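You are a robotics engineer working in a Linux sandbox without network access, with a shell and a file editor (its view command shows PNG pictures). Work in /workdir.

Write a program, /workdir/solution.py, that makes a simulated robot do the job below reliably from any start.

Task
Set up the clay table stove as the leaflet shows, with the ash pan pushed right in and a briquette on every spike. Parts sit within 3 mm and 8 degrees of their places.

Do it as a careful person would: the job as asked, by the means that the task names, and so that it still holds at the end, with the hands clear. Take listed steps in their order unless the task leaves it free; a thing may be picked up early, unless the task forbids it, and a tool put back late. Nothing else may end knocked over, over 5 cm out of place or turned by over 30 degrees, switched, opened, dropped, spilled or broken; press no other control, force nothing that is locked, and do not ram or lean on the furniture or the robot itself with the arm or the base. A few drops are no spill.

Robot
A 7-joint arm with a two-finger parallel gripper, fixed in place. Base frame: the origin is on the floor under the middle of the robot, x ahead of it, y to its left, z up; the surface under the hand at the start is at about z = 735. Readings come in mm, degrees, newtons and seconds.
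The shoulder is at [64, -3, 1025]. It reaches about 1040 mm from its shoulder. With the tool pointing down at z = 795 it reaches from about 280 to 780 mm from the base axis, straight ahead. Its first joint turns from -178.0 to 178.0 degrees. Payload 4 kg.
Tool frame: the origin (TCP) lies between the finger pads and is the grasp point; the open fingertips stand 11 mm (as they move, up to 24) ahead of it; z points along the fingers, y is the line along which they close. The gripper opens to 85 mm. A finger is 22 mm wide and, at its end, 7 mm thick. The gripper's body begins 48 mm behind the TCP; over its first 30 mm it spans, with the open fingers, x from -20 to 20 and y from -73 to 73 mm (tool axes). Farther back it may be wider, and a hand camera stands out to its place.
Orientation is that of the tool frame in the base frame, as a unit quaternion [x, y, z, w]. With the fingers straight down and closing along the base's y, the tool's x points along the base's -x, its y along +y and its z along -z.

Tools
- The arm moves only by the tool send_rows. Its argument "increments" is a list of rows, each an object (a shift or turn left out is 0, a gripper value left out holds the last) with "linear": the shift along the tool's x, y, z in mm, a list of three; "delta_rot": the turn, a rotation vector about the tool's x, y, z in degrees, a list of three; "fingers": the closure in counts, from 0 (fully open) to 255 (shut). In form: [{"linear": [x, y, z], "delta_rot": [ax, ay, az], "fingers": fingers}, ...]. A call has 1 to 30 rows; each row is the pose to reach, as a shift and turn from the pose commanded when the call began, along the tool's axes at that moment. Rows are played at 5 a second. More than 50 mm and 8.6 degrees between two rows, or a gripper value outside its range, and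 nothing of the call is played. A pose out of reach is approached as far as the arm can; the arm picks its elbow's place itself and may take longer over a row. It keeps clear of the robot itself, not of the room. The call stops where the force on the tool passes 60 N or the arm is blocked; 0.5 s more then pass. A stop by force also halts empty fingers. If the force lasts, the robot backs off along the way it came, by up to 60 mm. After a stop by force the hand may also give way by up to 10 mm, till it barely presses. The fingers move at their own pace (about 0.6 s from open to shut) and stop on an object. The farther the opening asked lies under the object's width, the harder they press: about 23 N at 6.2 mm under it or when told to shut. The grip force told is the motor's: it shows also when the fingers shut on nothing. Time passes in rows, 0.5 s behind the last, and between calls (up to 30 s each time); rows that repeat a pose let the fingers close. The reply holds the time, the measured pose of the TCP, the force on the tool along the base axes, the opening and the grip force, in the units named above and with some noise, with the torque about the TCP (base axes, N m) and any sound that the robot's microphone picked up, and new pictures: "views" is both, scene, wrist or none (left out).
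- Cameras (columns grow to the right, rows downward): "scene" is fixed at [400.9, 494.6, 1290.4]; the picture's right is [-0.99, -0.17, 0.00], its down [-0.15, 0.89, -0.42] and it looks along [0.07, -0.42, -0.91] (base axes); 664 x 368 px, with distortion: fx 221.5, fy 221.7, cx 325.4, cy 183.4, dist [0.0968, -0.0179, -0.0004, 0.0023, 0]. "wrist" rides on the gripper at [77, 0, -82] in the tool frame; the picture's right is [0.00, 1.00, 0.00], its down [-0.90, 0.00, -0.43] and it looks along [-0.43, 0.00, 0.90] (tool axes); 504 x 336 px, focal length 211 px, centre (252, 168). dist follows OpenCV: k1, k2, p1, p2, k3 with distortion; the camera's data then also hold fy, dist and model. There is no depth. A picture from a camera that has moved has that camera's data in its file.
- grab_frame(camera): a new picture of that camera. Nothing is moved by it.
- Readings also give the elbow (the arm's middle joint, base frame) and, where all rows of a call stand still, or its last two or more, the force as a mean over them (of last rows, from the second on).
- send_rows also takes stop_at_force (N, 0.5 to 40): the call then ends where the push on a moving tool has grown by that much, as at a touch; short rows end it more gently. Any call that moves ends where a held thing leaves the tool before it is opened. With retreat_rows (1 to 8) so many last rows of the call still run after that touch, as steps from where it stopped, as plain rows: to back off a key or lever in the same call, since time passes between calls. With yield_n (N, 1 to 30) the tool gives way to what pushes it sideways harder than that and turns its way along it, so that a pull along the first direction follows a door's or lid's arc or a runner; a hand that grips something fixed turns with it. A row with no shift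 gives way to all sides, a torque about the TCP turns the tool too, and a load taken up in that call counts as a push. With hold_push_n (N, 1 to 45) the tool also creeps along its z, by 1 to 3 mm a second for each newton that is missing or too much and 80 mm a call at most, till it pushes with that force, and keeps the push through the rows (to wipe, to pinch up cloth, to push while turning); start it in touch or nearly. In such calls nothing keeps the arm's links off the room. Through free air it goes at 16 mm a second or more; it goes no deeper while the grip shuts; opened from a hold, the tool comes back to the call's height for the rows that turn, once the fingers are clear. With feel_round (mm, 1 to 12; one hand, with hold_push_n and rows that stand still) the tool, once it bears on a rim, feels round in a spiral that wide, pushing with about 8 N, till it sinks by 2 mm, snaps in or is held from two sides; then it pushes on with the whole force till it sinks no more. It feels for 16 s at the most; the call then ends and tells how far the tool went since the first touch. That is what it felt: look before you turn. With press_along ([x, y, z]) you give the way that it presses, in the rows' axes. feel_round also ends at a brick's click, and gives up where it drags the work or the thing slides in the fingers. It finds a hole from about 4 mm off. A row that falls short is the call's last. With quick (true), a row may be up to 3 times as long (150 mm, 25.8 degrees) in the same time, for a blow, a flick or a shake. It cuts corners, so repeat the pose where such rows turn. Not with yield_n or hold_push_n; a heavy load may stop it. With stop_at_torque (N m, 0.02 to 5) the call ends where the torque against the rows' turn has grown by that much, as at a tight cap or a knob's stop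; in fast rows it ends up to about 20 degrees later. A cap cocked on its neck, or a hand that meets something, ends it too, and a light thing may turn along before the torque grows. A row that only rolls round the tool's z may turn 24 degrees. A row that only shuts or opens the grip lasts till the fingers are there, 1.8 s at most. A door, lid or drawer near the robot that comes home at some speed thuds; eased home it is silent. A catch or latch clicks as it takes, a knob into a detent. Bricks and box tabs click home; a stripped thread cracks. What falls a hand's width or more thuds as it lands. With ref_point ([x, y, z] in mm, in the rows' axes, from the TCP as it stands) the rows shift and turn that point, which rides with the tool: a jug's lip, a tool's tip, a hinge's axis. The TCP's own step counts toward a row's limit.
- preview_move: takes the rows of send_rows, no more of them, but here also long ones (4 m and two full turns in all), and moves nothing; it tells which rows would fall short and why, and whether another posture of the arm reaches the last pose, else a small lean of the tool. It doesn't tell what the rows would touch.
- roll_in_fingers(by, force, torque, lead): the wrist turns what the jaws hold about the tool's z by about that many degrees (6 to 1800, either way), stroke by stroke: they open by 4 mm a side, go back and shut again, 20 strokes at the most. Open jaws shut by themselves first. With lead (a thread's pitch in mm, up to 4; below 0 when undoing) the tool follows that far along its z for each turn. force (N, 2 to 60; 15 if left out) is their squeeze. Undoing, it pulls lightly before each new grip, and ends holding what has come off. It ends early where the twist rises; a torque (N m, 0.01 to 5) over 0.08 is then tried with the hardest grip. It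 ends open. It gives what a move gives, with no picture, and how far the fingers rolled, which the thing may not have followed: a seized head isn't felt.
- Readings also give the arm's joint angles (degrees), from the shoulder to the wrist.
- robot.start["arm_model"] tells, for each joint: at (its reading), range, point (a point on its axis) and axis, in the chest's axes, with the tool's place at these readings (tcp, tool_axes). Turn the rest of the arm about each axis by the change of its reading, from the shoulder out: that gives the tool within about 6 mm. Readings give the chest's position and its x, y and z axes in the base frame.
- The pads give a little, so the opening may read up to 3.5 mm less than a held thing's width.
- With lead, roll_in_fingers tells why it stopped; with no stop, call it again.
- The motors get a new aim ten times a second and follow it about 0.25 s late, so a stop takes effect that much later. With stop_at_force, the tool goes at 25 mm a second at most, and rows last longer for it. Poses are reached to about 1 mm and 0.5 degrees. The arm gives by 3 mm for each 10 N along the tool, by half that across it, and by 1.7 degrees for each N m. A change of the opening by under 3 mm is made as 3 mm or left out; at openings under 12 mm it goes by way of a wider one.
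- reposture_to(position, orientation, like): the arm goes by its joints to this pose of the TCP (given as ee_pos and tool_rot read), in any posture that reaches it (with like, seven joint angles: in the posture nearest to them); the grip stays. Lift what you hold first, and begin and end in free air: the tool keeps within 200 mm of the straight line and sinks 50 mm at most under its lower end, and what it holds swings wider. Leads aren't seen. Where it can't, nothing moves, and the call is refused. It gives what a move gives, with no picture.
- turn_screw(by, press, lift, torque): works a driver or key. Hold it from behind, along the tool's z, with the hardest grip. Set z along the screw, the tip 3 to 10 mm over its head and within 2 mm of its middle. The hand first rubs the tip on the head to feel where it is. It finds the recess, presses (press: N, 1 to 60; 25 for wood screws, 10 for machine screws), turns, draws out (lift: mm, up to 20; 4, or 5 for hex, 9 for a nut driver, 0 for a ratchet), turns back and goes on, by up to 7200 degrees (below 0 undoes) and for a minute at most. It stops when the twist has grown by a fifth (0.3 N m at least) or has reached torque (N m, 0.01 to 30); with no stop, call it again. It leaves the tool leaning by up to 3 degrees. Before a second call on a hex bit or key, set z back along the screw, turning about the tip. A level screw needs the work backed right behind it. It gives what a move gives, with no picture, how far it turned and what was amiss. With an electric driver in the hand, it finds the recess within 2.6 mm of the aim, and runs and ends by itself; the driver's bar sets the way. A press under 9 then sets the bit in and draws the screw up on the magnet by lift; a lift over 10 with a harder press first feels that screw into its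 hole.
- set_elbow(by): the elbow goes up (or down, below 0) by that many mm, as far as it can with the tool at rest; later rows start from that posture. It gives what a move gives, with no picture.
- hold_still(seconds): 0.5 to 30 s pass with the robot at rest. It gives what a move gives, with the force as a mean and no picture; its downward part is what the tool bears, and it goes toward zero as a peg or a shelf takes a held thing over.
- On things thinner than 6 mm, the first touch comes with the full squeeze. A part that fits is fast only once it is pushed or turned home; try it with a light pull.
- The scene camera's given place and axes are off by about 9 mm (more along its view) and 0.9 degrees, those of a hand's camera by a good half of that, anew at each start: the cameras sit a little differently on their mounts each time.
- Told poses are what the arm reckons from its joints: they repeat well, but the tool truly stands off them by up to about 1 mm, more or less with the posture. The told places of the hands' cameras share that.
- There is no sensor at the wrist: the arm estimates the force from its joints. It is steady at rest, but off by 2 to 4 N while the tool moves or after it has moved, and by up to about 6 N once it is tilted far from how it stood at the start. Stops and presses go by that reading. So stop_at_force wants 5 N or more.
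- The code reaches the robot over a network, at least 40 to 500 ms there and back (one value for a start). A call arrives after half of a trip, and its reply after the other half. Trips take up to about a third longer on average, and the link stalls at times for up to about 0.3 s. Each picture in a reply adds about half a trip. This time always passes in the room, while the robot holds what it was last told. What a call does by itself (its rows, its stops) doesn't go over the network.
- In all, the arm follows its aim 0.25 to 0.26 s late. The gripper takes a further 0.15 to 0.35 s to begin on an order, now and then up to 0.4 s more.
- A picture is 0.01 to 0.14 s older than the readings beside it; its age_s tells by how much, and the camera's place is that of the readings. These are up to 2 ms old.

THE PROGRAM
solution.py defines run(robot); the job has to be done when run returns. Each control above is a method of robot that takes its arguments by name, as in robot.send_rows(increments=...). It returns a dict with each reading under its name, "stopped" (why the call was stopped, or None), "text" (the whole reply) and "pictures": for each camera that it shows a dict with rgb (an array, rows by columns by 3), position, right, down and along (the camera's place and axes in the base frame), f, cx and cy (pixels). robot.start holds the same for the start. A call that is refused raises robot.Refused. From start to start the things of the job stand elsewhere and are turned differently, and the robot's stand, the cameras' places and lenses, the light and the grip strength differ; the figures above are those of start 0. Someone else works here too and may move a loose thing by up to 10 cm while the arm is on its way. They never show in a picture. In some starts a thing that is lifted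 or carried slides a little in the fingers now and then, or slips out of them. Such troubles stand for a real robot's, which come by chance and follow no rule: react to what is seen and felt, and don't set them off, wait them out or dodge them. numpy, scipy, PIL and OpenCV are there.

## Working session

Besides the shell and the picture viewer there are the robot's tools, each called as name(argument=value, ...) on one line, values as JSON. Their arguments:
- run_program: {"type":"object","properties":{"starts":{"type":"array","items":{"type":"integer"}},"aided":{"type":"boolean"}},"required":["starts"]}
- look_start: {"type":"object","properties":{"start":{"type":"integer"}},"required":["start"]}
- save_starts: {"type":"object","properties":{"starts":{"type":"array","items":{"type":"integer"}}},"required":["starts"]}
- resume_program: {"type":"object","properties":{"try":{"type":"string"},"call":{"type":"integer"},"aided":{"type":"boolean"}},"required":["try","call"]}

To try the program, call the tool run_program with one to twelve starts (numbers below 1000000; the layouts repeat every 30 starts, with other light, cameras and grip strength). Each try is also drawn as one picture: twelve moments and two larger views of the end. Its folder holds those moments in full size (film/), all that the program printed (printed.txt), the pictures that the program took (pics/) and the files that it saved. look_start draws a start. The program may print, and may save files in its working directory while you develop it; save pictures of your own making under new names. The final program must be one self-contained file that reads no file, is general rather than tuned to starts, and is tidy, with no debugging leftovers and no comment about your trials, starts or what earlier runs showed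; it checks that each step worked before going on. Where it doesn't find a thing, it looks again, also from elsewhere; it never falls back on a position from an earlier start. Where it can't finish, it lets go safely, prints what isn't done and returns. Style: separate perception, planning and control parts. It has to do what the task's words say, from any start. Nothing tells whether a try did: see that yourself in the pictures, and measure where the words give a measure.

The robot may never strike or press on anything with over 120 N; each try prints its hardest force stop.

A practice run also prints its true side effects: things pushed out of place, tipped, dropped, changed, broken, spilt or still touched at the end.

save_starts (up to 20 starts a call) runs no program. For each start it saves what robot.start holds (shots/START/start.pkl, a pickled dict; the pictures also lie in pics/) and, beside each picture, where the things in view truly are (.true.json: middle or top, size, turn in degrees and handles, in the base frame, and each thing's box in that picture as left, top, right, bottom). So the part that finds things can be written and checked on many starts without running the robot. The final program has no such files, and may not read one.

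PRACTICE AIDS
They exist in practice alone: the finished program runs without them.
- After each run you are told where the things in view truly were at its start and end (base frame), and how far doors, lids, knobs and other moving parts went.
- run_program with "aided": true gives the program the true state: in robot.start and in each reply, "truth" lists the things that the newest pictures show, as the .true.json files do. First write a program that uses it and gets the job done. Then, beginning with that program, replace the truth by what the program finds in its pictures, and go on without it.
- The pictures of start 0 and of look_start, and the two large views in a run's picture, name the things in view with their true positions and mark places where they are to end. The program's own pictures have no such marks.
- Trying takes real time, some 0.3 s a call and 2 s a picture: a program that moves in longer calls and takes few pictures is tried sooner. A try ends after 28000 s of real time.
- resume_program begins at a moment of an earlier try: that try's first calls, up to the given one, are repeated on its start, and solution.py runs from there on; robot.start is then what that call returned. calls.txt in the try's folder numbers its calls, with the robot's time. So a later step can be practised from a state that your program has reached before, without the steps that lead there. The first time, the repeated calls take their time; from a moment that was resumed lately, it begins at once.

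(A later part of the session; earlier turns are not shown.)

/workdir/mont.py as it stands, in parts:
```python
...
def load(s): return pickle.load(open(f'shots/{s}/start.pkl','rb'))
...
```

View /workdir/pics/m_scene_6.png

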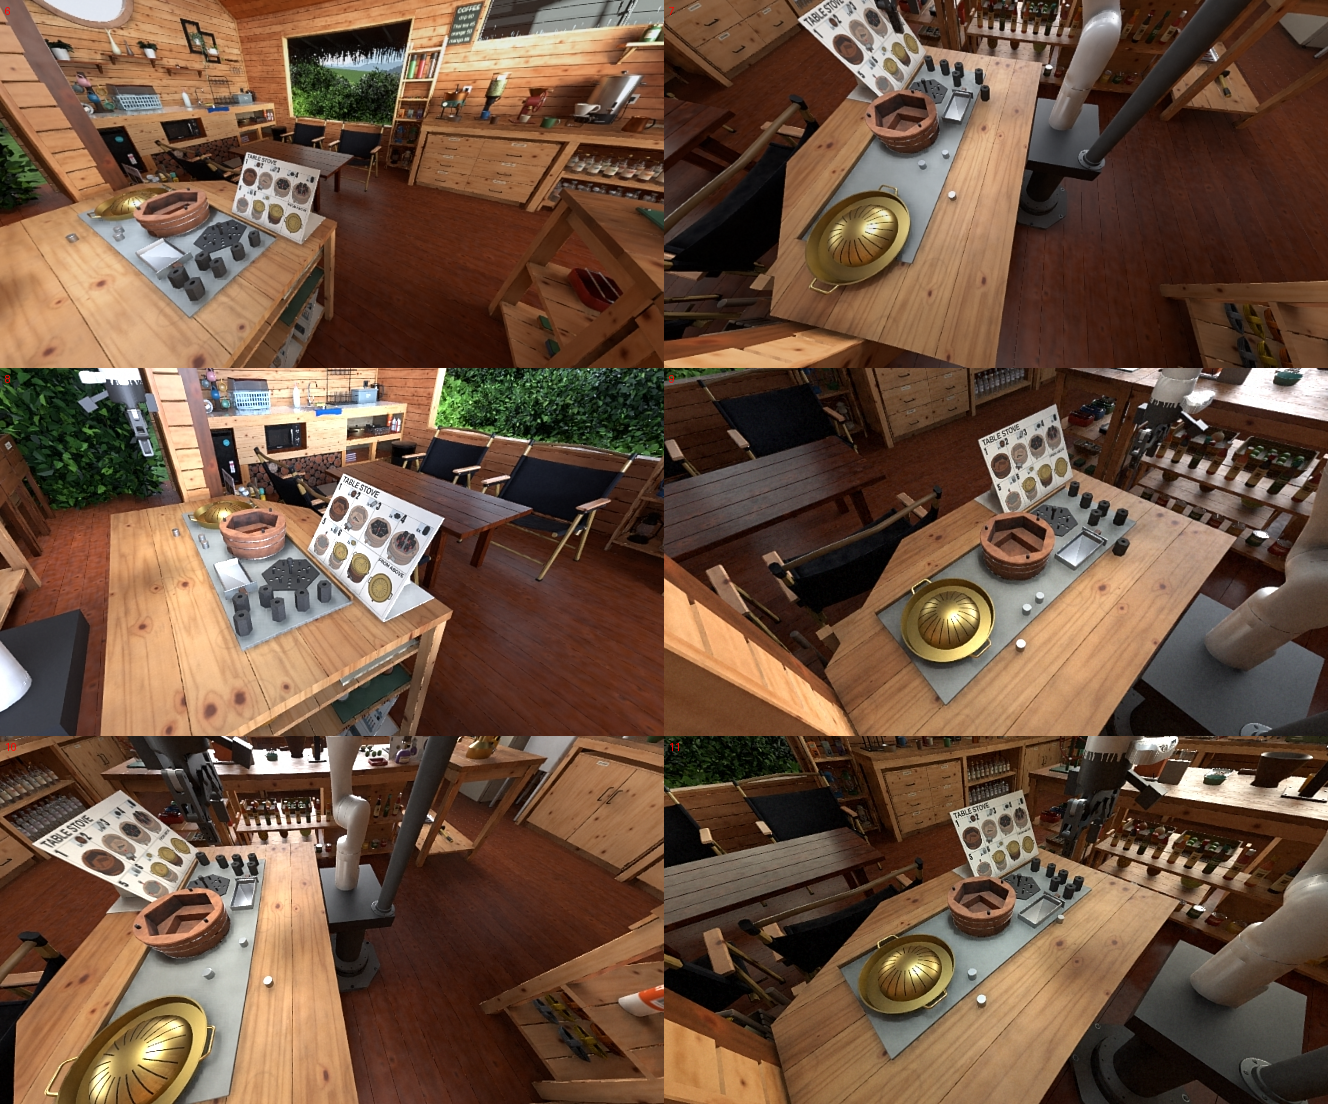

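```bash
cd /workdir; mkdir -p dev; cat > dev/base.py <<'EOF'
import numpy as np, pickle, math
from scipy.spatial.transform import Rotation as Rot
DOWN=Rot.from_quat([0,1,0,0]).as_matrix()
def Rz(a): return Rot.from_euler('z',a,degrees=True).as_matrix()
def Ry(a): return Rot.from_euler('y',a,degrees=True).as_matrix()
def Rx(a): return Rot.from_euler('x',a,degrees=True).as_matrix()
CAM_P=np.array([77.,0,-82]); CAM_A=np.array([-0.4312,0,0.9023])
class Arm:
    def __init__(s,robot):
        s.r=robot; s.last=robot.start
        s.p=np.array(s.last['ee_pos'],float); s.R=Rot.from_quat(s.last['tool_rot']).as_matrix()
        s.n=0; s.log=[]
    def meas(s):
        return np.array(s.last['ee_pos'],float),Rot.from_quat(s.last['tool_rot']).as_matrix()
    def go(s,p=None,R=None,fingers=None,step=40,astep=7,hold=0,**kw):
        p=s.p if p is None else np.array(p,float); R=s.R if R is None else R
        while True:
            d=s.R.T@(p-s.p); rv=Rot.from_matrix(s.R.T@R).as_rotvec(degrees=True)
            n=max(1,int(math.ceil(max(np.linalg.norm(d)/step,np.linalg.norm(rv)/astep))))
            m=min(n,30-hold)
            rows=[{'linear':list(map(float,d*(i+1)/n)),'delta_rot':list(map(float,rv*(i+1)/n))} for i in range(m)]
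            if m==n: rows+= [dict(rows[-1]) for _ in range(hold)]
            if fingers is not None:
                for r in rows: r['fingers']=int(fingers)
            s.last=s.r.send_rows(increments=rows,**kw)
            if s.last['stopped']:
                print('STOP',s.last['stopped']); s.p,s.R=s.meas(); break
            s.p=s.p+s.R@d*m/n; s.R=s.R@Rot.from_rotvec(rv*m/n,degrees=True).as_matrix()
            if m==n: break
        mp,mR=s.meas()
        print('at',np.round(mp,1),'err',np.round(mp-s.p,1),round(float(np.degrees(Rot.from_matrix(mR.T@s.R).magnitude())),2),'F',s.last['contact_force'],'T',s.last['wrist_torque'],'op',s.last['opening'],s.last['finger_force'],'J',s.last['joint angles'])
        return s.last
    def snap(s,name,cam='wrist'):
        r=s.r.grab_frame(camera=cam)
        pickle.dump(r,open(f'{name}.pkl','wb'))
        return r
    def look(s,target,dist,R,name):
        # put the camera so it looks at target from dist with tool orientation R
        c=np.array(target,float)-R@CAM_A*dist
        s.go(c-R@CAM_P,R,hold=2); return s.snap(name)
EOF
cat > dev/e1.py <<'EOF'
def run(robot):
    a=Arm(robot)
    a.go([500,100,1100],DOWN,fingers=0)
    print(a.last['text'])
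    for i,(y,z,d) in enumerate([(-36,850,330),(-140,900,200),(60,900,200),(-140,790,200),(60,790,200)]):
        x=920+(z-868)*0.6
        R=Ry(-32)@DOWN
        a.look([x,y,z-d*0.2],d+20,R,f'leaf{i}') if d>250 else a.look([x,y,z],d+30,R,f'leaf{i}')
    a.go([600,0,1100],DOWN)
    r=a.look([672,294,850],260,DOWN,'stove0')
    print(r.keys(), r['text'])
EOF
cat dev/base.py dev/e1.py > solution.py
```

```text
(no output)
```

run_program(starts=[0], aided=true)

```text
start 0: the program ran to its end; ended at 18 s after 14 calls; force stops 0; side effects: none; picture: runs/004_start0/film.png
truly, at the start (base frame, mm): ash pan middle [540.0, 111.0, 760.0], turned 0.0 degrees; spiked grate middle [702.0, 59.0, 776.0], turned -60.0 degrees; short charcoal briquette middle [506.0, -113.0, 771.0], turned 32.0 degrees; short charcoal briquette middle [595.0, -96.0, 771.0], turned -79.0 degrees; short charcoal briquette middle [665.0, -96.0, 771.0], turned -68.0 degrees; short charcoal briquette middle [735.0, -96.0, 771.0], turned -57.0 degrees; short charcoal briquette middle [520.0, -26.0, 771.0], turned -46.0 degrees; short charcoal briquette middle [588.0, -31.0, 771.0], turned -35.0 degrees; pan rest middle [566.0, 461.0, 758.0], turned 67.0 degrees; pan rest middle [460.0, 510.0, 748.0], turned 141.0 degrees; pan rest middle [508.0, 372.0, 758.0], turned -90.0 degrees; domed grill pan middle [635.0, 660.0, 775.0], turned -90.0 degrees
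truly, at the end (base frame, mm): ash pan middle [540.0, 111.0, 760.0], turned 0.0 degrees; spiked grate middle [702.0, 59.0, 776.0], turned -60.0 degrees; short charcoal briquette middle [506.0, -113.0, 771.0], turned 32.0 degrees; short charcoal briquette middle [595.0, -96.0, 771.0], turned -79.0 degrees; short charcoal briquette middle [665.0, -96.0, 771.0], turned -68.0 degrees; short charcoal briquette middle [735.0, -96.0, 771.0], turned -57.0 degrees; short charcoal briquette middle [520.0, -26.0, 771.0], turned -46.0 degrees; short charcoal briquette middle [588.0, -31.0, 771.0], turned -35.0 degrees; pan rest middle [566.0, 461.0, 758.0], turned 67.0 degrees; pan rest middle [460.0, 510.0, 748.0], turned 141.0 degrees; pan rest middle [508.0, 372.0, 758.0], turned -90.0 degrees; domed grill pan middle [635.0, 660.0, 775.0], turned -90.0 degrees; clay table stove middle [672.0, 294.0, 801.0], turned -90.0 degrees; stove kit board middle [640.0, 294.0, 748.0], turned -90.0 degrees
at [ 500.4  100.1 1099.7] err [ 0.4  0.1 -0.3] 0.16 F [0.9, -0.5, 0.0] T [0.29, 0.25, -0.19] op 85.1 0.1 J [19.1, 19.0, 9.7, 73.5, -3.2, 87.7, 170.3]
t: 2.5
ee_pos: [500.4, 100.1, 1099.7]
tool_rot: [0.0, 1.0, 0.001, -0.001]
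contact_force: [0.9, -0.5, 0.0]
wrist_torque: [0.29, 0.25, -0.19]
opening: 85.1
finger_force: 0.1
joint angles: [19.1, 19.0, 9.7, 73.5, -3.2, 87.7, 170.3]
elbow: [191.8, 40.1, 1422.1]
joints allow a turn about the tool's z of: [360.0, -10.0]
chest position: [-0.0, 0.0, 1024.9]
chest axes: [[1.0, -0.0001, 0.0], [0.0001, 1.0, 0.0], [0.0, 0.0, 1.0]]
at [722.9 -35.8 943.3] err [0.3 0.2 0.2] 0.23 F [1.2, -1.5, 0.5] T [0.16, 0.4, 0.06] op 85.1 0.1 J [-15.5, 35.5, -18.1, 87.8, 19.0, 27.1, 169.1]
at [ 854.7 -140.1  995.3] err [ 0.8 -0.1  0.6] 0.23 F [0.3, 0.3, 1.2] T [0.13, 0.25, -0.22] op 85.1 0.1 J [-26.4, 59.3, -50.6, 40.7, 43.9, 60.0, 175.7]
at [854.   60.3 994.9] err [0.1 0.3 0.2] 0.23 F [1.2, -0.6, 0.4] T [0.07, 0.33, -0.11] op 85.1 0.0 J [-8.5, 55.4, -43.0, 46.1, 47.0, 58.2, 155.2]
at [ 788.  -139.5  884.3] err [ 0.1  0.5 -0.4] 0.23 F [-0.5, -1.0, 0.6] T [0.12, 0.05, -0.01] op 85.1 0.1 J [-35.1, 56.2, -45.4, 71.8, 50.1, 36.9, 161.7]
at [788.3  60.3 884.5] err [ 0.4  0.3 -0.2] 0.15 F [0.4, -0.1, 2.0] T [0.06, 0.28, -0.09] op 85.1 0.1 J [-11.7, 51.4, -35.0, 75.5, 54.5, 35.9, 136.6]
at [6.0000e+02 4.0000e-01 1.1006e+03] err [0.  0.4 0.6] 0.36 F [0.9, -1.0, 0.7] T [0.43, 0.21, -0.01] op 85.1 0.1 J [-19.6, 39.1, -49.0, 51.0, 29.0, 99.3, 163.3]
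at [ 637.1  294.2 1002.4] err [ 0.2  0.2 -0.2] 0.28 F [0.7, -0.8, 0.2] T [0.38, 0.16, -0.04] op 85.1 0.1 J [17.7, 56.9, -42.7, 30.4, 35.3, 99.1, 142.1]
dict_keys(['stopped', 'text', 'taken', 'truth', 'pictures']) taken
```

```bash
cd /workdir; ls runs/004_start0 runs/004_start0/*/; cat runs/004_start0/calls.txt; python3 - <<'EOF'
import pickle,cv2,numpy as np
L=[pickle.load(open(f'runs/004_start0/leaf{i}.pkl','rb')) for i in range(5)]
print(L[0]['taken'],L[0]['truth'])
im=[l['pictures']['wrist']['rgb'][::-1,::-1] for l in L]
cv2.imwrite('pics/leaf0.png',cv2.resize(im[0],None,fx=2.5,fy=2.5,interpolation=cv2.INTER_CUBIC)[...,::-1])
M=np.vstack([np.hstack([im[2],im[1]]),np.hstack([im[4],im[3]])])
cv2.imwrite('pics/leaf1.png',cv2.resize(M,None,fx=1.6,fy=1.6,interpolation=cv2.INTER_CUBIC)[...,::-1])
EOF
```

```text
runs/004_start0:
calls.txt
film
film.png
leaf0.pkl
leaf1.pkl
leaf2.pkl
leaf3.pkl
leaf4.pkl
pics
printed.txt
solution.py
stove0.pkl

runs/004_start0/film/:
00_0s.png
01_0s.png
02_5s.png
03_5s.png
04_5s.png
05_12s.png
06_12s.png
07_18s.png
08_18s.png
09_18s.png
10_18s.png
11_18s.png

runs/004_start0/pics/:
000_scene.json
000_scene.png
000_wrist.json
000_wrist.png
004_wrist.json
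004_wrist.png
006_wrist.json
006_wrist.png
008_wrist.json
008_wrist.png
011_wrist.json
011_wrist.png
013_wrist.json
013_wrist.png
017_wrist.json
017_wrist.png
1 2.5 s send_rows
2 5.1 s send_rows
3 5.1 s grab_frame
4 7.2 s send_rows
5 7.3 s grab_frame
6 9.3 s send_rows
7 9.3 s grab_frame
8 11.5 s send_rows
9 11.6 s grab_frame
10 13.6 s send_rows
11 13.6 s grab_frame
12 15.8 s send_rows
13 18.3 s send_rows
14 18.4 s grab_frame
 [{'name': 'ash pan', 'centre': [540.0, 111.0, 760.0], 'size': [94.0, 197.0, 31.0], 'yaw': 0.0, 'tilt': 0, 'foot_top_z': [745.0, 776.0]}, {'name': 'spiked grate', 'centre': [702.0, 59.0, 776.0], 'size': [162.0, 187.0, 62.0], 'yaw': -60.0, 'tilt': 0, 'foot_top_z': [745.0, 807.0]}, {'name': 'short charcoal briquette', 'centre': [506.0, -113.0, 771.0], 'size': [35.0, 40.0, 52.0], 'yaw': 32.0, 'tilt': 0, 'foot_top_z': [745.0, 797.0]}, {'name': 'short charcoal briquette', 'centre': [595.0, -96.0, 771.0], 'size': [35.0, 40.0, 52.0], 'yaw': -79.0, 'tilt': 0, 'foot_top_z': [745.0, 797.0]}, {'name': 'short charcoal briquette', 'centre': [665.0, -96.0, 771.0], 'size': [35.0, 40.0, 52.0], 'yaw': -68.0, 'tilt': 0, 'foot_top_z': [745.0, 797.0]}, {'name': 'short charcoal briquette', 'centre': [735.0, -96.0, 771.0], 'size': [35.0, 40.0, 52.0], 'yaw': -57.0, 'tilt': 0, 'foot_top_z': [745.0, 797.0]}, {'name': 'short charcoal briquette', 'centre': [520.0, -26.0, 771.0], 'size': [35.0, 40.0, 52.0], 'yaw': -46.0, 'tilt': 0, 'foot_top_z': [745.0, 797.0]}, {'name': 'short charcoal briquette', 'centre': [588.0, -31.0, 771.0], 'size': [35.0, 40.0, 52.0], 'yaw': -35.0, 'tilt': 0, 'foot_top_z': [745.0, 797.0]}, {'name': 'pan rest', 'centre': [566.0, 461.0, 758.0], 'size': [24.0, 24.0, 26.0], 'yaw': 67.0, 'tilt': 0, 'foot_top_z': [745.0, 771.0]}, {'name': 'pan rest', 'centre':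 [460.0, 510.0, 748.0], 'size': [24.0, 24.0, 26.0], 'yaw': 141.0, 'tilt': 0, 'foot_top_z': [735.0, 761.0]}, {'name': 'pan rest', 'centre': [508.0, 372.0, 758.0], 'size': [24.0, 24.0, 26.0], 'yaw': -90.0, 'tilt': 0, 'foot_top_z': [745.0, 771.0]}, {'name': 'domed grill pan', 'centre': [635.0, 660.0, 775.0], 'size': [290.0, 252.0, 60.0], 'yaw': -90.0, 'tilt': 0, 'foot_top_z': [745.0, 805.0]}, {'name': 'stove leaflet', 'centre': [920.0, -36.0, 868.0], 'size': [420.0, 193.0, 265.0], 'yaw': -90.0, 'tilt': 0, 'foot_top_z': [735.0, 1000.0]}, {'name': 'clay table stove', 'centre': [672.0, 294.0, 801.0], 'size': [228.0, 228.0, 113.0], 'yaw': -90.0, 'tilt': 0, 'foot_top_z': [745.0, 858.0]}, {'name': 'stove kit board', 'centre': [640.0, 294.0, 748.0], 'size': [880.0, 320.0, 26.0], 'yaw': -90.0, 'tilt': 0, 'foot_top_z': [735.0, 761.0]}]
```

View /workdir/pics/leaf1.png

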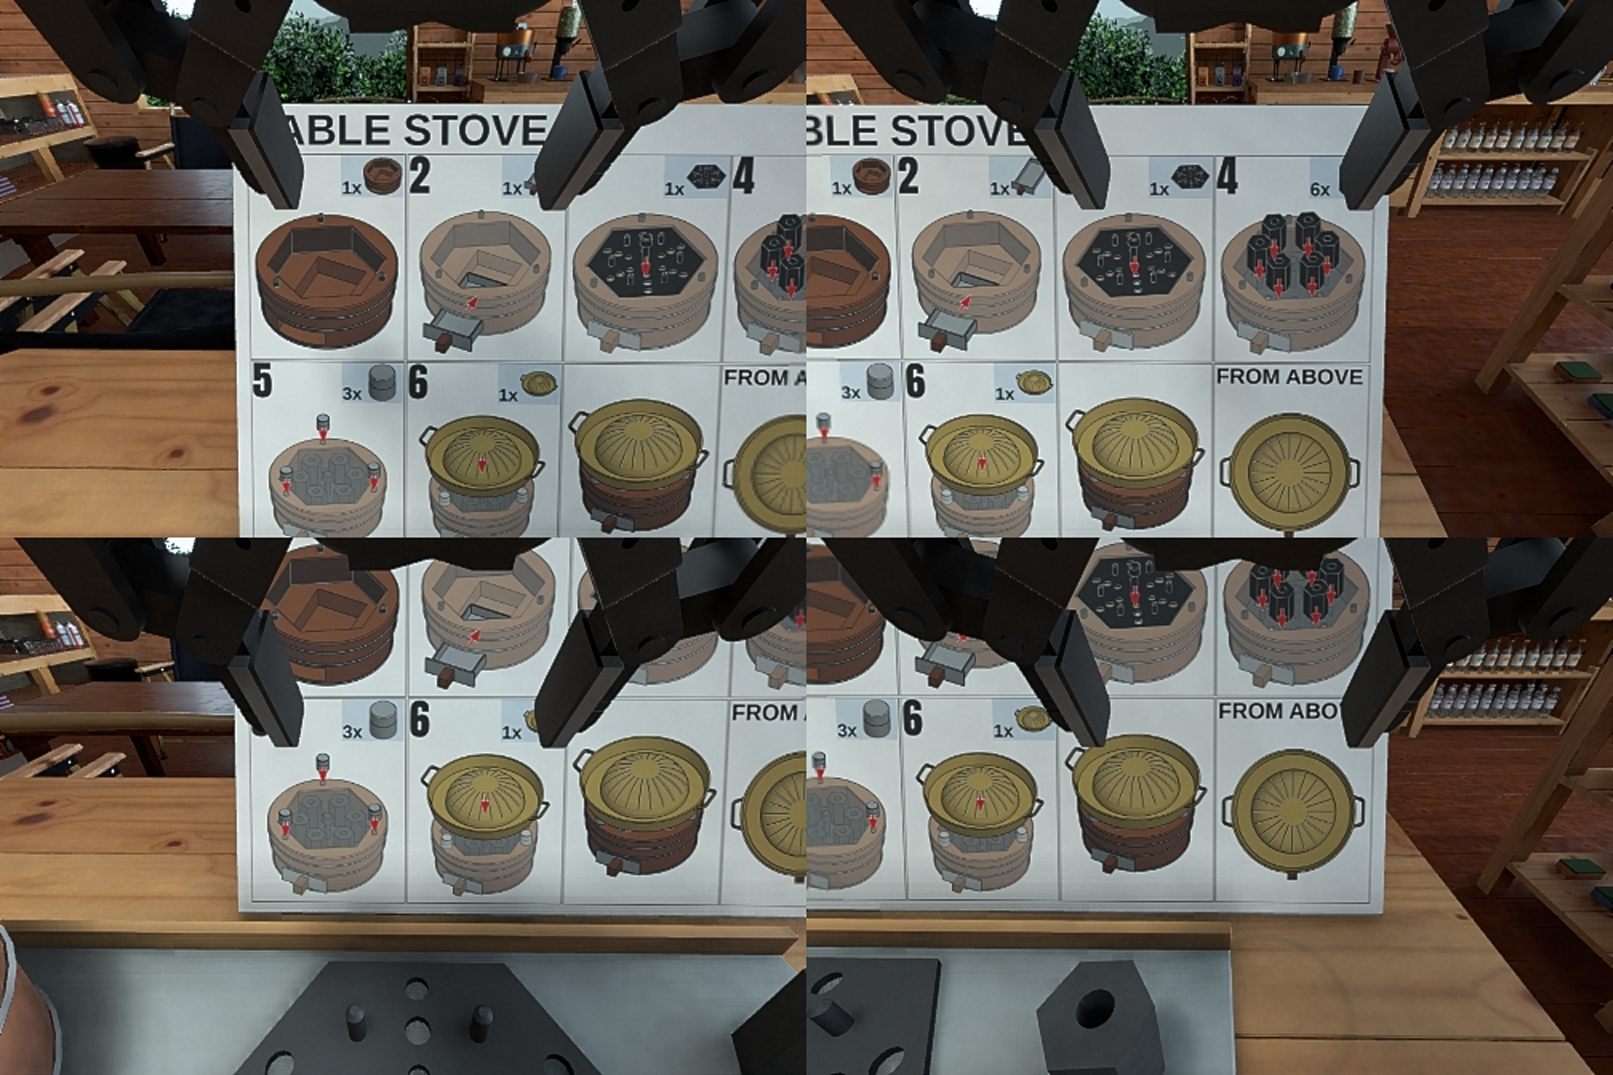

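```bash
cd /workdir; cat > dev/e2.py <<'EOF'
def run(robot):
    a=Arm(robot)
    a.go([500,300,1050],Rz(90)@DOWN,fingers=0)
    def look(t,d,yaw,tilt,name):
        # tilt: camera's lean from the vertical
        R=Rz(yaw)@Ry(25.5-tilt)@DOWN
        c=np.array(t,float)-R@CAM_A*d; p=c-R@CAM_P
        a.go([*(a.p[:2]),max(a.p[2],930)])
        a.go([p[0],p[1],max(p[2],930)],R)
        a.look(t,d,R,name)
    look([672,294,830],230,90,10,'stove_a')
    look([672,294,830],230,170,10,'stove_b')
    look([702,59,770],200,170,10,'grate_a')
    look([702,59,770],200,90,40,'grate_b')
    look([540,111,770],180,90,10,'ash_a')
    look([540,111,770],180,90,50,'ash_b')
    look([540,111,770],180,30,45,'ash_c')
    look([560,294,780],200,20,65,'stove_c')
    look([560,294,780],200,50,55,'stove_d')
    look([560,-60,790],170,90,15,'briq_a')
    look([540,420,760],150,70,25,'rest_a')
    look([635,660,790],250,70,15,'pan_a')
    look([635,620,790],230,90,55,'pan_b')
    look([600,660,790],230,0,55,'pan_c')
EOF
cat dev/base.py dev/e2.py > solution.py
```

```text
(no output)
```

run_program(starts=[0], aided=true)

```text
start 0: the program ran to its end; ended at 71 s after 57 calls; force stops 0; side effects: none; picture: runs/005_start0/film.png
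truly, at the start (base frame, mm): ash pan middle [540.0, 111.0, 760.0], turned 0.0 degrees; spiked grate middle [702.0, 59.0, 776.0], turned -60.0 degrees; short charcoal briquette middle [506.0, -113.0, 771.0], turned 32.0 degrees; short charcoal briquette middle [595.0, -96.0, 771.0], turned -79.0 degrees; short charcoal briquette middle [665.0, -96.0, 771.0], turned -68.0 degrees; short charcoal briquette middle [735.0, -96.0, 771.0], turned -57.0 degrees; short charcoal briquette middle [520.0, -26.0, 771.0], turned -46.0 degrees; short charcoal briquette middle [588.0, -31.0, 771.0], turned -35.0 degrees; pan rest middle [566.0, 461.0, 758.0], turned 67.0 degrees; pan rest middle [460.0, 510.0, 748.0], turned 141.0 degrees; pan rest middle [508.0, 372.0, 758.0], turned -90.0 degrees; domed grill pan middle [635.0, 660.0, 775.0], turned -90.0 degrees
truly, at the end (base frame, mm): ash pan middle [540.0, 111.0, 760.0], turned 0.0 degrees; spiked grate middle [702.0, 59.0, 776.0], turned -60.0 degrees; short charcoal briquette middle [506.0, -113.0, 771.0], turned 32.0 degrees; short charcoal briquette middle [735.0, -96.0, 771.0], turned -57.0 degrees; short charcoal briquette middle [520.0, -26.0, 771.0], turned -46.0 degrees; short charcoal briquette middle [588.0, -31.0, 771.0], turned -35.0 degrees; pan rest middle [566.0, 461.0, 758.0], turned 67.0 degrees; pan rest middle [508.0, 372.0, 758.0], turned -90.0 degrees; domed grill pan middle [635.0, 660.0, 775.0], turned -90.0 degrees; clay table stove middle [672.0, 294.0, 801.0], turned -90.0 degrees; stove kit board middle [640.0, 294.0, 748.0], turned -90.0 degrees
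t [426.3 464.8 985.5] err [-97.4 214.1 124.4] 92.38 F [0.5, -1.6, 1.6] T [0.14, 0.26, 0.01] op 85.1 0.0 J [62.3, 35.4, -2.8, 73.6, 28.2, 66.2, 60.1]
at [ 422.4  445.3 1051.4] err [-101.3  194.6  121.4] 92.25 F [-0.1, -2.0, 1.2] T [0.25, 0.15, 0.0] op 85.1 0.1 J [61.2, 30.4, -3.9, 70.1, 27.3, 73.9, 64.4]
at [ 128.4  417.6 1026.4] err [-431.6  461.    96.4] 92.22 F [0.5, -1.6, 0.5] T [0.49, -0.14, -0.09] op 85.1 0.0 J [46.7, 9.7, -29.3, 104.0, -7.9, 53.8, 109.3]
at [132.4 436.7 959.1] err [-427.6  480.1   99.6] 92.33 F [0.5, -1.2, 0.4] T [0.32, 0.01, 0.06] op 85.1 0.1 J [51.5, 17.1, -26.0, 108.8, -5.6, 41.9, 108.5]
at [ 128.8  417.4 1026.9] err [-431.2  460.8   96.9] 92.44 F [0.2, -1.5, 0.0] T [0.67, -0.1, -0.08] op 85.1 0.1 J [48.0, 9.5, -27.6, 104.0, -8.5, 53.8, 109.8]
at [ 603.5  420.5 1054.6] err [ 59.1 -11.5 124.6] 92.2 F [0.5, -0.5, 0.2] T [0.22, 0.08, 0.07] op 85.1 0.2 J [29.2, 49.0, -10.8, 32.5, -3.6, 87.2, 123.3]
at [609.4 453.5 942.2] err [ 65.   21.5 129. ] 92.19 F [0.8, -0.7, 0.9] T [0.27, -0.06, -0.01] op 85.1 0.1 J [30.5, 53.6, -11.3, 43.8, -2.6, 71.0, 123.3]
at [ 603.5  420.3 1053.7] err [ 59.1 -11.7 123.7] 92.19 F [0.0, 0.0, -0.4] T [0.22, -0.08, -0.13] op 85.1 0.0 J [28.7, 48.8, -12.2, 33.3, -2.5, 86.6, 123.0]
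at [ 649.   401.  1052.5] err [  15.4 -255.1  115.7] 93.54 F [-0.4, -0.4, 0.1] T [0.45, -0.06, 0.06] op 85.1 0.0 J [27.6, 63.2, -9.8, 2.2, -5.7, 104.9, 126.0]
at [ 649.   401.  1052.7] err [  15.4 -255.1  115.9] 93.54 F [-0.4, -0.3, 0.1] T [0.45, -0.06, 0.07] op 85.1 0.0 J [27.6, 63.2, -9.8, 2.2, -5.6, 104.9, 126.0]
at [ 649.   401.  1052.6] err [  15.4 -255.1  115.8] 93.54 F [-0.4, -0.4, 0.2] T [0.47, -0.04, 0.08] op 85.1 0.0 J [27.6, 63.2, -9.8, 2.2, -5.6, 104.9, 126.0]
at [ 535.1  407.5 1024.1] err [ -99.9 -131.4   94.1] 93.37 F [0.7, -1.0, 0.4] T [-0.01, 0.2, -0.01] op 85.1 0.1 J [62.8, 24.6, 15.5, 95.1, 34.3, 30.2, 98.3]
at [542.3 417.3 984.7] err [ -92.7 -121.6   96.4] 93.36 F [-1.3, -1.8, 1.4] T [0.22, 0.0, 0.21] op 85.1 0.1 J [63.8, 29.1, 17.5, 96.3, 36.7, 25.1, 93.8]
at [ 534.4  407.9 1025. ] err [-100.6 -131.    95. ] 93.25 F [0.2, -1.1, 0.2] T [0.05, 0.13, 0.42] op 85.1 0.0 J [62.1, 24.5, 14.5, 95.0, 35.0, 30.5, 97.8]
at [ 606.6  470.6 1054.2] err [  87.7 -189.4  124.2] 58.78 F [1.3, -2.6, 0.8] T [0.53, 0.25, -0.01] op 85.1 0.1 J [53.0, 64.6, 29.0, 2.2, 0.6, 103.8, 77.0]
at [ 614.6  479.8 1014.7] err [  95.7 -180.2  126.4] 58.72 F [0.1, -1.8, 1.6] T [0.04, 0.16, 0.02] op 85.1 0.0 J [55.8, 64.3, 36.1, 12.3, -5.6, 95.4, 76.2]
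```

```bash
cd /workdir; cut -c1-200 runs/005_start0/printed.txt | head -24
```

```text
at [ 472.8  306.6 1047.9] err [-27.2   6.6  -2.1] 12.34 F [0.3, -1.9, -1.1] T [0.44, -0.01, -0.07] op 85.1 0.1 J [7.0, 65.3, -111.0, 66.7, 73.4, 117.5, 175.2]
at [ 472.3  307.  1048.1] err [-27.7   7.   -1.9] 12.18 F [0.5, -2.0, -1.0] T [0.45, 0.0, -0.08] op 85.1 0.1 J [7.1, 65.2, -110.9, 66.7, 73.3, 117.5, 175.2]
at [ 474.6  306.2 1046.1] err [-197.4    0.    89.2] 19.69 F [0.1, -1.1, -0.4] T [0.32, -0.01, -0.08] op 85.1 0.0 J [6.9, 65.4, -110.7, 66.7, 73.4, 117.4, 175.5]
at [ 474.6  306.2 1046.2] err [-197.4    0.    89.3] 19.69 F [0.0, -1.0, -0.4] T [0.32, 0.0, -0.09] op 85.1 0.1 J [6.9, 65.4, -110.7, 66.7, 73.5, 117.4, 175.5]
at [ 474.6  306.2 1046.2] err [-197.4    0.    89.3] 19.69 F [0.1, -1.1, -0.4] T [0.31, 0.01, -0.1] op 85.1 0.1 J [6.9, 65.4, -110.7, 66.7, 73.5, 117.4, 175.5]
at [ 473.6  306.  1045.1] err [-186.4    9.9   88.2] 92.73 F [0.7, -1.0, 0.5] T [0.34, 0.15, -0.11] op 85.1 0.1 J [6.7, 65.4, -110.8, 67.7, 73.5, 117.0, 175.5]
at [ 473.6  306.1 1045.2] err [-186.4   10.    88.3] 92.73 F [0.5, -1.0, 0.5] T [0.34, 0.13, -0.09] op 85.1 0.1 J [6.7, 65.4, -110.8, 67.7, 73.5, 117.0, 175.5]
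at [ 473.6  306.  1045.2] err [-186.4    9.9   88.3] 92.73 F [0.6, -1.1, 0.5] T [0.35, 0.14, -0.1] op 85.1 0.0 J [6.7, 65.4, -110.8, 67.7, 73.5, 117.0, 175.5]
at [240.4 297.5 999.9] err [-444.5  235.5   69.9] 92.7 F [1.4, -1.5, 1.2] T [0.49, 0.37, 0.06] op 85.1 0.0 J [6.4, 52.3, -106.3, 105.1, 50.2, 93.4, 140.1]
at [244.9 314.  938.9] err [-440.   252.    71.6] 92.67 F [0.3, -1.3, 1.2] T [0.44, 0.08, 0.14] op 85.1 0.1 J [9.8, 57.5, -99.8, 109.2, 56.6, 87.8, 137.1]
at [ 240.   297.6 1000.6] err [-444.9  235.6   70.6] 92.74 F [-0.3, -1.0, 0.1] T [0.19, 0.04, -0.18] op 85.1 0.0 J [6.1, 52.2, -106.3, 105.0, 49.9, 93.3, 140.4]
at [203.7 282.2 993. ] err [-498.3  256.8   63. ] 92.92 F [0.8, -0.6, 1.3] T [0.22, 0.17, 0.07] op 85.1 0.0 J [-19.4, 20.5, -113.4, 127.7, 47.3, 56.0, 57.0]
at [207.9 300.3 929.1] err [-494.1  274.9   66.1] 92.8 F [0.1, -0.3, 2.0] T [0.18, 0.09, 0.06] op 85.1 0.0 J [7.2, 19.4, -83.5, 133.3, 58.6, 44.3, 44.7]
at [204.  282.4 993.4] err [-498.   257.    63.4] 92.69 F [0.1, -2.1, 0.6] T [0.38, 0.07, 0.01] op 85.1 0.0 J [-17.6, 22.2, -113.2, 127.6, 48.6, 57.6, 55.5]
at [ 313.3  434.9 1042.8] err [-226.7  303.   112.8] 92.47 F [-0.6, -1.3, -0.3] T [0.5, -0.06, -0.01] op 85.1 0.0 J [9.7, 51.0, -88.9, 78.3, 39.5, 81.4, 90.8]
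at [318.7 456.1 962.6] err [-221.3  324.2  114.9] 92.47 F [0.3, -1.3, 1.2] T [0.38, 0.03, -0.01] op 85.1 0.0 J [12.1, 57.1, -83.9, 83.7, 45.3, 72.7, 88.9]
at [ 313.5  435.  1042.1] err [-226.5  303.1  112.1] 92.5 F [0.4, -0.2, 0.2] T [0.35, -0.02, -0.09] op 85.1 0.1 J [9.7, 51.4, -89.5, 78.4, 40.1, 81.6, 90.4]
at [ 258.8  437.2 1039.2] err [-281.2  360.1  109.2] 92.67 F [-0.9, 0.3, 0.7] T [0.15, -0.04, -0.21] op 85.1 0.0 J [31.4, 28.0, -72.8, 101.6, 61.1, 72.5, 53.0]
at [264.1 459.4 954.9] err [-275.9  382.3  112. ] 92.67 F [0.0, -0.7, 0.9] T [0.27, 0.18, 0.07] op 85.1 0.2 J [39.2, 36.6, -64.3, 106.6, 71.8, 67.4, 41.4]
at [ 258.8  437.1 1039.3] err [-281.2  360.   109.3] 92.67 F [0.0, -1.1, 1.6] T [0.1, 0.16, 0.12] op 85.1 0.1 J [31.4, 27.9, -72.8, 101.6, 61.0, 72.5, 53.1]
at [ 279.2  459.2 1046.1] err [-237.1  361.9  116.1] 92.8 F [0.5, -1.7, 1.5] T [0.31, 0.22, 0.04] op 85.1 0.0 J [41.7, 37.1, -58.4, 72.4, 43.1, 90.2, 20.0]
at [284.8 481.1 964.9] err [-231.5  383.8  119.3] 92.77 F [0.3, -0.6, 0.4] T [0.2, 0.1, -0.08] op 85.1 0.0 J [44.0, 43.0, -54.4, 77.7, 47.0, 80.9, 15.4]
at [ 279.9  458.9 1046.7] err [-236.4  361.6  116.7] 92.69 F [1.0, -1.4, 0.1] T [0.4, 0.17, 0.12] op 85.1 0.1 J [41.8, 36.7, -57.8, 72.5, 42.7, 89.8, 20.4]
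at [ 442.7  472.7 1060.2] err [-51.7 202.6 130.2] 92.35 F [0.9, -1.6, 1.2] T [0.29, 0.27, -0.03] op 85.1 0.0 J [62.6, 58.6, 2.4, 13.9, 23.9, 117.5, 54.3]
```

```bash
cd /workdir; cat > dev/kin.py <<'EOF'
import numpy as np, pickle
from scipy.spatial.transform import Rotation as Rot
def model(s):
    d=pickle.load(open(f'/workdir/shots/{s}/start.pkl','rb')); return d['arm_model'],np.array(d['chest position'])
def fk(m,chest,q):
    R=np.eye(3);t=np.zeros(3);pts=[];axs=[]
    for i in range(7):
        a=np.array(m['axis'][i]);a/=np.linalg.norm(a);p=np.array(m['point'][i])
        pts.append(R@p+t+chest);axs.append(R@a)
        Ri=Rot.from_rotvec(a*np.radians(q[i]-m['at'][i])).as_matrix()
        t=R@(p-Ri@p)+t;R=R@Ri
    return R@np.array(m['tcp'])+t+chest,R@np.array(m['tool_axes']).T,np.array(pts),np.array(axs)
if __name__=='__main__':
    np.set_printoptions(precision=2,suppress=True)
    for s in (0,5):
        m,c=model(s)
        p,R,pts,axs=fk(m,c,np.zeros(7));print(p,R,pts,axs,sep='\n')
    print(fk(m,c,[17.7, 56.9, -42.7, 30.4, 35.3, 99.1, 142.1])[:2])
EOF
python3 dev/kin.py
```

```text
[  60.09    1.37 2069.58]
[[-1. -0.  0.]
 [ 0. -1. -0.]
 [ 0. -0.  1.]]
[[  60.      0.    896.5 ]
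 [  59.95   -5.36 1024.9 ]
 [  60.    -11.78 1235.29]
 [  60.     -5.4  1445.69]
 [  60.01    1.01 1654.19]
 [  60.05    1.24 1760.08]
 [  60.07    1.36 1927.58]]
[[ 0.  0.  1.]
 [-0.  1.  0.]
 [-0. -0. -1.]
 [-0.  1. -0.]
 [-0.  0. -1.]
 [-0.  1. -0.]
 [-0.  0. -1.]]
[  59.94    1.25 2069.39]
[[-1. -0.  0.]
 [ 0. -1.  0.]
 [ 0.  0.  1.]]
[[  59.9    -0.1   896.4 ]
 [  59.89   -5.48 1024.8 ]
 [  59.88  -11.84 1235.2 ]
 [  59.91   -5.44 1445.55]
 [  59.89    0.91 1653.93]
 [  59.92    1.11 1759.89]
 [  59.94    1.26 1927.29]]
[[ 0.  0.  1.]
 [ 0.  1.  0.]
 [-0.  0. -1.]
 [ 0.  1.  0.]
 [ 0.  0. -1.]
 [ 0.  1.  0.]
 [-0. -0. -1.]]
(array([ 636.96,  294.41, 1002.42]), array([[-1., -0.,  0.],
       [-0.,  1., -0.],
       [-0., -0., -1.]]))
```

```bash
cd /workdir; cat > dev/base.py <<'EOF'
import numpy as np, pickle, math
from scipy.spatial.transform import Rotation as Rot
np.set_printoptions(precision=2,suppress=True,linewidth=200)
def Rz(a): return Rot.from_euler('z',a,degrees=True).as_matrix()
def Ry(a): return Rot.from_euler('y',a,degrees=True).as_matrix()
def Rx(a): return Rot.from_euler('x',a,degrees=True).as_matrix()
def hand(psi,lean=0,toward=None):
    """camera side psi; fingers point `lean` degrees from down towards azimuth `toward`"""
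    R=Rz(psi)@np.diag([1.,-1,-1])
    if toward is None: toward=psi
    return Rz(toward)@Ry(-lean)@Rz(-toward)@R
CAM_P=np.array([77.,0,-82]); CAM_A=np.array([-0.4312,0,0.9023])
def wrap(a): return (a+180)%360-180
class Short(Exception): pass
class Arm:
    def __init__(s,robot):
        s.r=robot; s.last=robot.start
        s.p,s.R=s.meas(); s.verbose=True
    def meas(s):
        return np.array(s.last['ee_pos'],float),Rot.from_quat(s.last['tool_rot']).as_matrix()
    def rep(s,tag=''):
        mp,mR=s.meas();l=s.last
        if s.verbose: print(tag,'at',mp,'err',mp-s.p,round(float(np.degrees(Rot.from_matrix(mR.T@s.R).magnitude())),2),'F',l['contact_force'],'T',l['wrist_torque'],'op',l['opening'],l['finger_force'],'J',np.round(l['joint angles']).astype(int))
    def path(s,poses,fingers=None,hold=0,tol=6,**kw):
        poses=list(poses)+[poses[-1]]*hold
        while poses:
            ch,poses=poses[:30],poses[30:]
            rows=[{'linear':[float(v) for v in s.R.T@(p-s.p)],'delta_rot':[float(v) for v in Rot.from_matrix(s.R.T@R).as_rotvec(degrees=True)]} for p,R in ch]
            if fingers is not None:
                for r in rows: r['fingers']=int(fingers)
            s.last=s.r.send_rows(increments=rows,**kw)
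            s.p,s.R=ch[-1]
            mp,mR=s.meas()
            if s.last['stopped']:
                s.rep('STOP '+str(s.last['stopped'])); s.p,s.R=mp,mR; return False
            if np.linalg.norm(mp-s.p)>tol or np.degrees(Rot.from_matrix(mR.T@s.R).magnitude())>tol/2:
                s.rep('SHORT'); print(s.last['text']); s.p,s.R=mp,mR; return False
        s.rep(); return True
    def go(s,p=None,R=None,step=40,astep=7,**kw):
        p=s.p if p is None else np.array(p,float); R=s.R if R is None else R
        # split into a turn about the vertical (the way the wrist allows) and a lean
        def split(R,p):
            z=R[:,2]; ax=np.cross([0,0,-1.],z); an=math.atan2(np.linalg.norm(ax),-z[2])
            v=ax/max(np.linalg.norm(ax),1e-9)*an
            x=Rot.from_rotvec(-v).apply(R[:,0]); az=math.degrees(math.atan2(p[1],p[0]-60))
            return v,az+wrap(math.degrees(math.atan2(x[1],x[0]))-az)
        v0,a0=split(s.R,s.p); v1,a1=split(R,p)
        n=max(1,int(math.ceil(max(np.linalg.norm(p-s.p)/step,(abs(a1-a0)+np.degrees(np.linalg.norm(v1-v0)))/astep))))
        poses=[(s.p+(p-s.p)*t,Rot.from_rotvec(v0+(v1-v0)*t).as_matrix()@hand(a0+(a1-a0)*t)) for t in np.arange(1,n+1)/n]
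        return s.path(poses,**kw)
    def snap(s,name,cam='wrist'):
        r=s.r.grab_frame(camera=cam); r['state']={k:v for k,v in s.last.items() if k not in('pictures',)}
        pickle.dump(r,open(f'{name}.pkl','wb'))
        return r
    def look(s,target,dist,R,name,zs=930):
        c=np.array(target,float)-R@CAM_A*dist; p=c-R@CAM_P
        print(name,'wrist dist',np.linalg.norm(p-309.5*R[:,2]-[60,0,1025]).round(),p)
        if s.p[2]<zs-1 and not s.go([*s.p[:2],zs]): raise Short
        if not s.go([p[0],p[1],max(p[2],zs)],R,hold=2): s.snap(name); return
        if p[2]<zs: s.go(p,R,hold=2)
        return s.snap(name)
EOF
cat > dev/e2.py <<'EOF'
def run(robot):
    a=Arm(robot)
    a.go([500,300,1050],hand(90),fingers=0)
    L=a.look
    L([672,294,830],230,hand(0,25),'stove_a')
    L([672,294,830],230,hand(-70,25,20),'stove_b')
    L([672,294,830],230,hand(110,25,20),'stove_b2')
    L([702,59,770],200,hand(0,25),'grate_a')
    L([702,59,770],200,hand(90,20,0),'grate_b')
    L([540,111,770],190,hand(0,25),'ash_a')
    L([540,111,770],190,hand(90,-15),'ash_b')
    L([540,111,770],190,hand(-90,-15),'ash_c')
    L([540,111,770],190,hand(160,25,0),'ash_d')
    L([560,294,780],210,hand(170,40,0),'stove_c')
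    L([560,294,780],210,hand(140,35,-20),'stove_d')
    L([560,-60,790],170,hand(90,15),'briq_a')
    L([540,420,760],150,hand(90,0),'rest_a')
    L([635,660,790],260,hand(45,40),'pan_a')
    L([635,620,790],230,hand(-100,35,70),'pan_b')
    L([600,660,790],230,hand(180,35,10),'pan_c')
EOF
cat dev/base.py dev/e2.py > solution.py
```

```text
(no output)
```

run_program(starts=[0])

```text
start 0: the program ran to its end; ended at 115 s after 60 calls; force stops 0; side effects: none; picture: runs/006_start0/film.png
truly, at the start (base frame, mm): ash pan middle [540.0, 111.0, 760.0], turned 0.0 degrees; spiked grate middle [702.0, 59.0, 776.0], turned -60.0 degrees; short charcoal briquette middle [506.0, -113.0, 771.0], turned 32.0 degrees; short charcoal briquette middle [595.0, -96.0, 771.0], turned -79.0 degrees; short charcoal briquette middle [665.0, -96.0, 771.0], turned -68.0 degrees; short charcoal briquette middle [735.0, -96.0, 771.0], turned -57.0 degrees; short charcoal briquette middle [520.0, -26.0, 771.0], turned -46.0 degrees; short charcoal briquette middle [588.0, -31.0, 771.0], turned -35.0 degrees; pan rest middle [566.0, 461.0, 758.0], turned 67.0 degrees; pan rest middle [460.0, 510.0, 748.0], turned 141.0 degrees; pan rest middle [508.0, 372.0, 758.0], turned -90.0 degrees; domed grill pan middle [635.0, 660.0, 775.0], turned -90.0 degrees
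truly, at the end (base frame, mm): ash pan middle [540.0, 111.0, 760.0], turned 0.0 degrees; spiked grate middle [702.0, 59.0, 776.0], turned -60.0 degrees; short charcoal briquette middle [506.0, -113.0, 771.0], turned 32.0 degrees; short charcoal briquette middle [595.0, -96.0, 771.0], turned -79.0 degrees; short charcoal briquette middle [665.0, -96.0, 771.0], turned -68.0 degrees; short charcoal briquette middle [735.0, -96.0, 771.0], turned -57.0 degrees; short charcoal briquette middle [520.0, -26.0, 771.0], turned -46.0 degrees; short charcoal briquette middle [588.0, -31.0, 771.0], turned -35.0 degrees; pan rest middle [566.0, 461.0, 758.0], turned 67.0 degrees; pan rest middle [460.0, 510.0, 748.0], turned 141.0 degrees; pan rest middle [508.0, 372.0, 758.0], turned -90.0 degrees; domed grill pan middle [635.0, 660.0, 775.0], turned -90.0 degrees; clay table stove middle [672.0, 294.0, 801.0], turned -90.0 degrees; stove kit board middle [640.0, 294.0, 748.0], turned -90.0 degrees
 [0.08, 0.07, -0.03] op 85.1 0.0 J [ 84  28  43 118  40  17  84]
 at [494.3 322.6 930.4] err [ 0.45 -0.41  0.4 ] 0.17 F [0.8, -1.8, 1.3] T [0.23, 0.26, 0.19] op 85.1 0.0 J [78 35 36 98 20 41 76]
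 at [493.8 322.9 861. ] err [-0.05 -0.11  0.26] 0.17 F [1.0, -1.1, 1.6] T [0.08, 0.28, -0.03] op 85.1 0.1 J [ 78  42  35 102  20  32  71]
briq_a wrist dist 542.0 [560.   -82.05 858.  ]
 at [494.1 323.1 930.6] err [0.25 0.09 0.6 ] 0.15 F [0.8, -0.8, 1.0] T [0.1, 0.23, 0.01] op 85.1 0.2 J [78 35 36 98 20 41 76]
 at [560.4 -82.1 929.7] err [ 0.4  -0.05 -0.3 ] 0.2 F [-0.4, -0.7, 0.1] T [0.34, -0.07, -0.1] op 85.1 0.1 J [ -5  36  22  82 -28  73 124]
 at [560.  -82.5 858. ] err [ 0.   -0.45 -0.  ] 0.09 F [-0.1, -1.2, 0.9] T [0.39, 0.03, -0.11] op 85.1 0.2 J [ -7  41  19  87 -30  63 128]
rest_a wrist dist 637.0 [540.   407.68 813.35]
 at [560.5 -82.6 930.2] err [ 0.5  -0.55  0.2 ] 0.05 F [-0.2, -1.2, 0.1] T [0.46, 0.04, -0.05] op 85.1 0.1 J [ -6  36  22  81 -27  73 124]
 at [539.8 407.8 929.7] err [-0.2   0.12 -0.3 ] 0.14 F [0.0, -0.2, 0.2] T [0.25, -0.06, -0.08] op 85.1 0.0 J [ 49  50  23  52 -18  81  59]
 at [540.7 407.6 813.4] err [ 0.7  -0.08  0.05] 0.14 F [0.7, -3.0, 1.3] T [0.66, 0.09, 0.06] op 85.1 0.0 J [ 50  57  22  61 -20  66  62]
pan_a wrist dist 622.0 [584.66 609.66 929.47]
 at [540.1 407.7 930.8] err [0.1  0.02 0.8 ] 0.18 F [0.0, -0.8, 0.1] T [0.33, 0.11, 0.04] op 85.1 0.0 J [ 49  50  22  52 -17  81  59]
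 at [585.1 608.9 930.1] err [ 0.44 -0.76  0.1 ] 0.24 F [-0.6, -1.0, 1.7] T [0.22, 0.13, 0.02] op 85.1 0.0 J [ 64  51  29  66 -37  30  18]
 at [585.  609.2 929.5] err [ 0.34 -0.46  0.03] 0.24 F [0.5, -0.7, 1.3] T [0.2, 0.18, 0.09] op 85.1 0.0 J [ 64  52  29  66 -37  30  18]
pan_b wrist dist 620.0 [607.87 534.21 880.3 ]
 at [608.7 534.6 929.9] err [ 0.83  0.39 -0.1 ] 0.21 F [-0.6, -0.5, 1.6] T [0.25, -0.13, -0.11] op 85.1 0.1 J [  55   54   42   64  -67   57 -102]
 at [608.5 534.3 880.3] err [ 0.63  0.09 -0.  ] 0.21 F [-0.8, -2.1, 1.3] T [0.5, -0.01, -0.16] op 85.1 0.2 J [ 54  56  39  67 -70  52 -97]
pan_c wrist dist 685.0 [510.81 648.18 880.3 ]
 at [607.7 534.1 930.4] err [-0.17 -0.11  0.4 ] 0.3 F [-0.7, -1.1, -1.0] T [0.65, -0.26, -0.11] op 85.1 0.1 J [  56   54   42   64  -68   57 -102]
 at [511.1 648.4 929.7] err [ 0.29  0.22 -0.3 ] 0.04 F [-0.3, -1.3, 0.6] T [0.08, -0.02, 0.05] op 85.1 0.1 J [ 72  61  20  39  12  61 111]
 at [511.3 648.1 879.9] err [ 0.49 -0.08 -0.4 ] 0.04 F [0.0, -1.1, 0.9] T [0.03, 0.15, 0.01] op 85.1 0.1 J [ 73  63  22  44  10  55 109]
```

```bash
cd /workdir; grep -n -E "SHORT|STOP" runs/006_start0/printed.txt | cut -c1-200; cat > dev/show.py <<'EOF'
import pickle,cv2,numpy as np,sys
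def show(run,names,out,sc=1.5,cols=2):
    ims=[]
    for n in names:
        im=pickle.load(open(f'{run}/{n}.pkl','rb'))['pictures']['wrist']['rgb'][:290]
        im=cv2.resize(im,None,fx=sc,fy=sc,interpolation=cv2.INTER_CUBIC)[...,::-1].copy()
        cv2.putText(im,n,(5,20),0,0.6,(0,255,0),1); ims.append(im)
    while len(ims)%cols: ims.append(ims[0]*0)
    cv2.imwrite(out,np.vstack([np.hstack(ims[i:i+cols]) for i in range(0,len(ims),cols)]))
if __name__=='__main__': show(sys.argv[1],sys.argv[2].split(','),'pics/v.png',float(sys.argv[3]) if len(sys.argv)>3 else 1.5,int(sys.argv[4]) if len(sys.argv)>4 else 2)
EOF
python3 dev/show.py runs/006_start0 stove_a,stove_b,stove_c,stove_d,grate_a,grate_b
```

```text
(no output)
```

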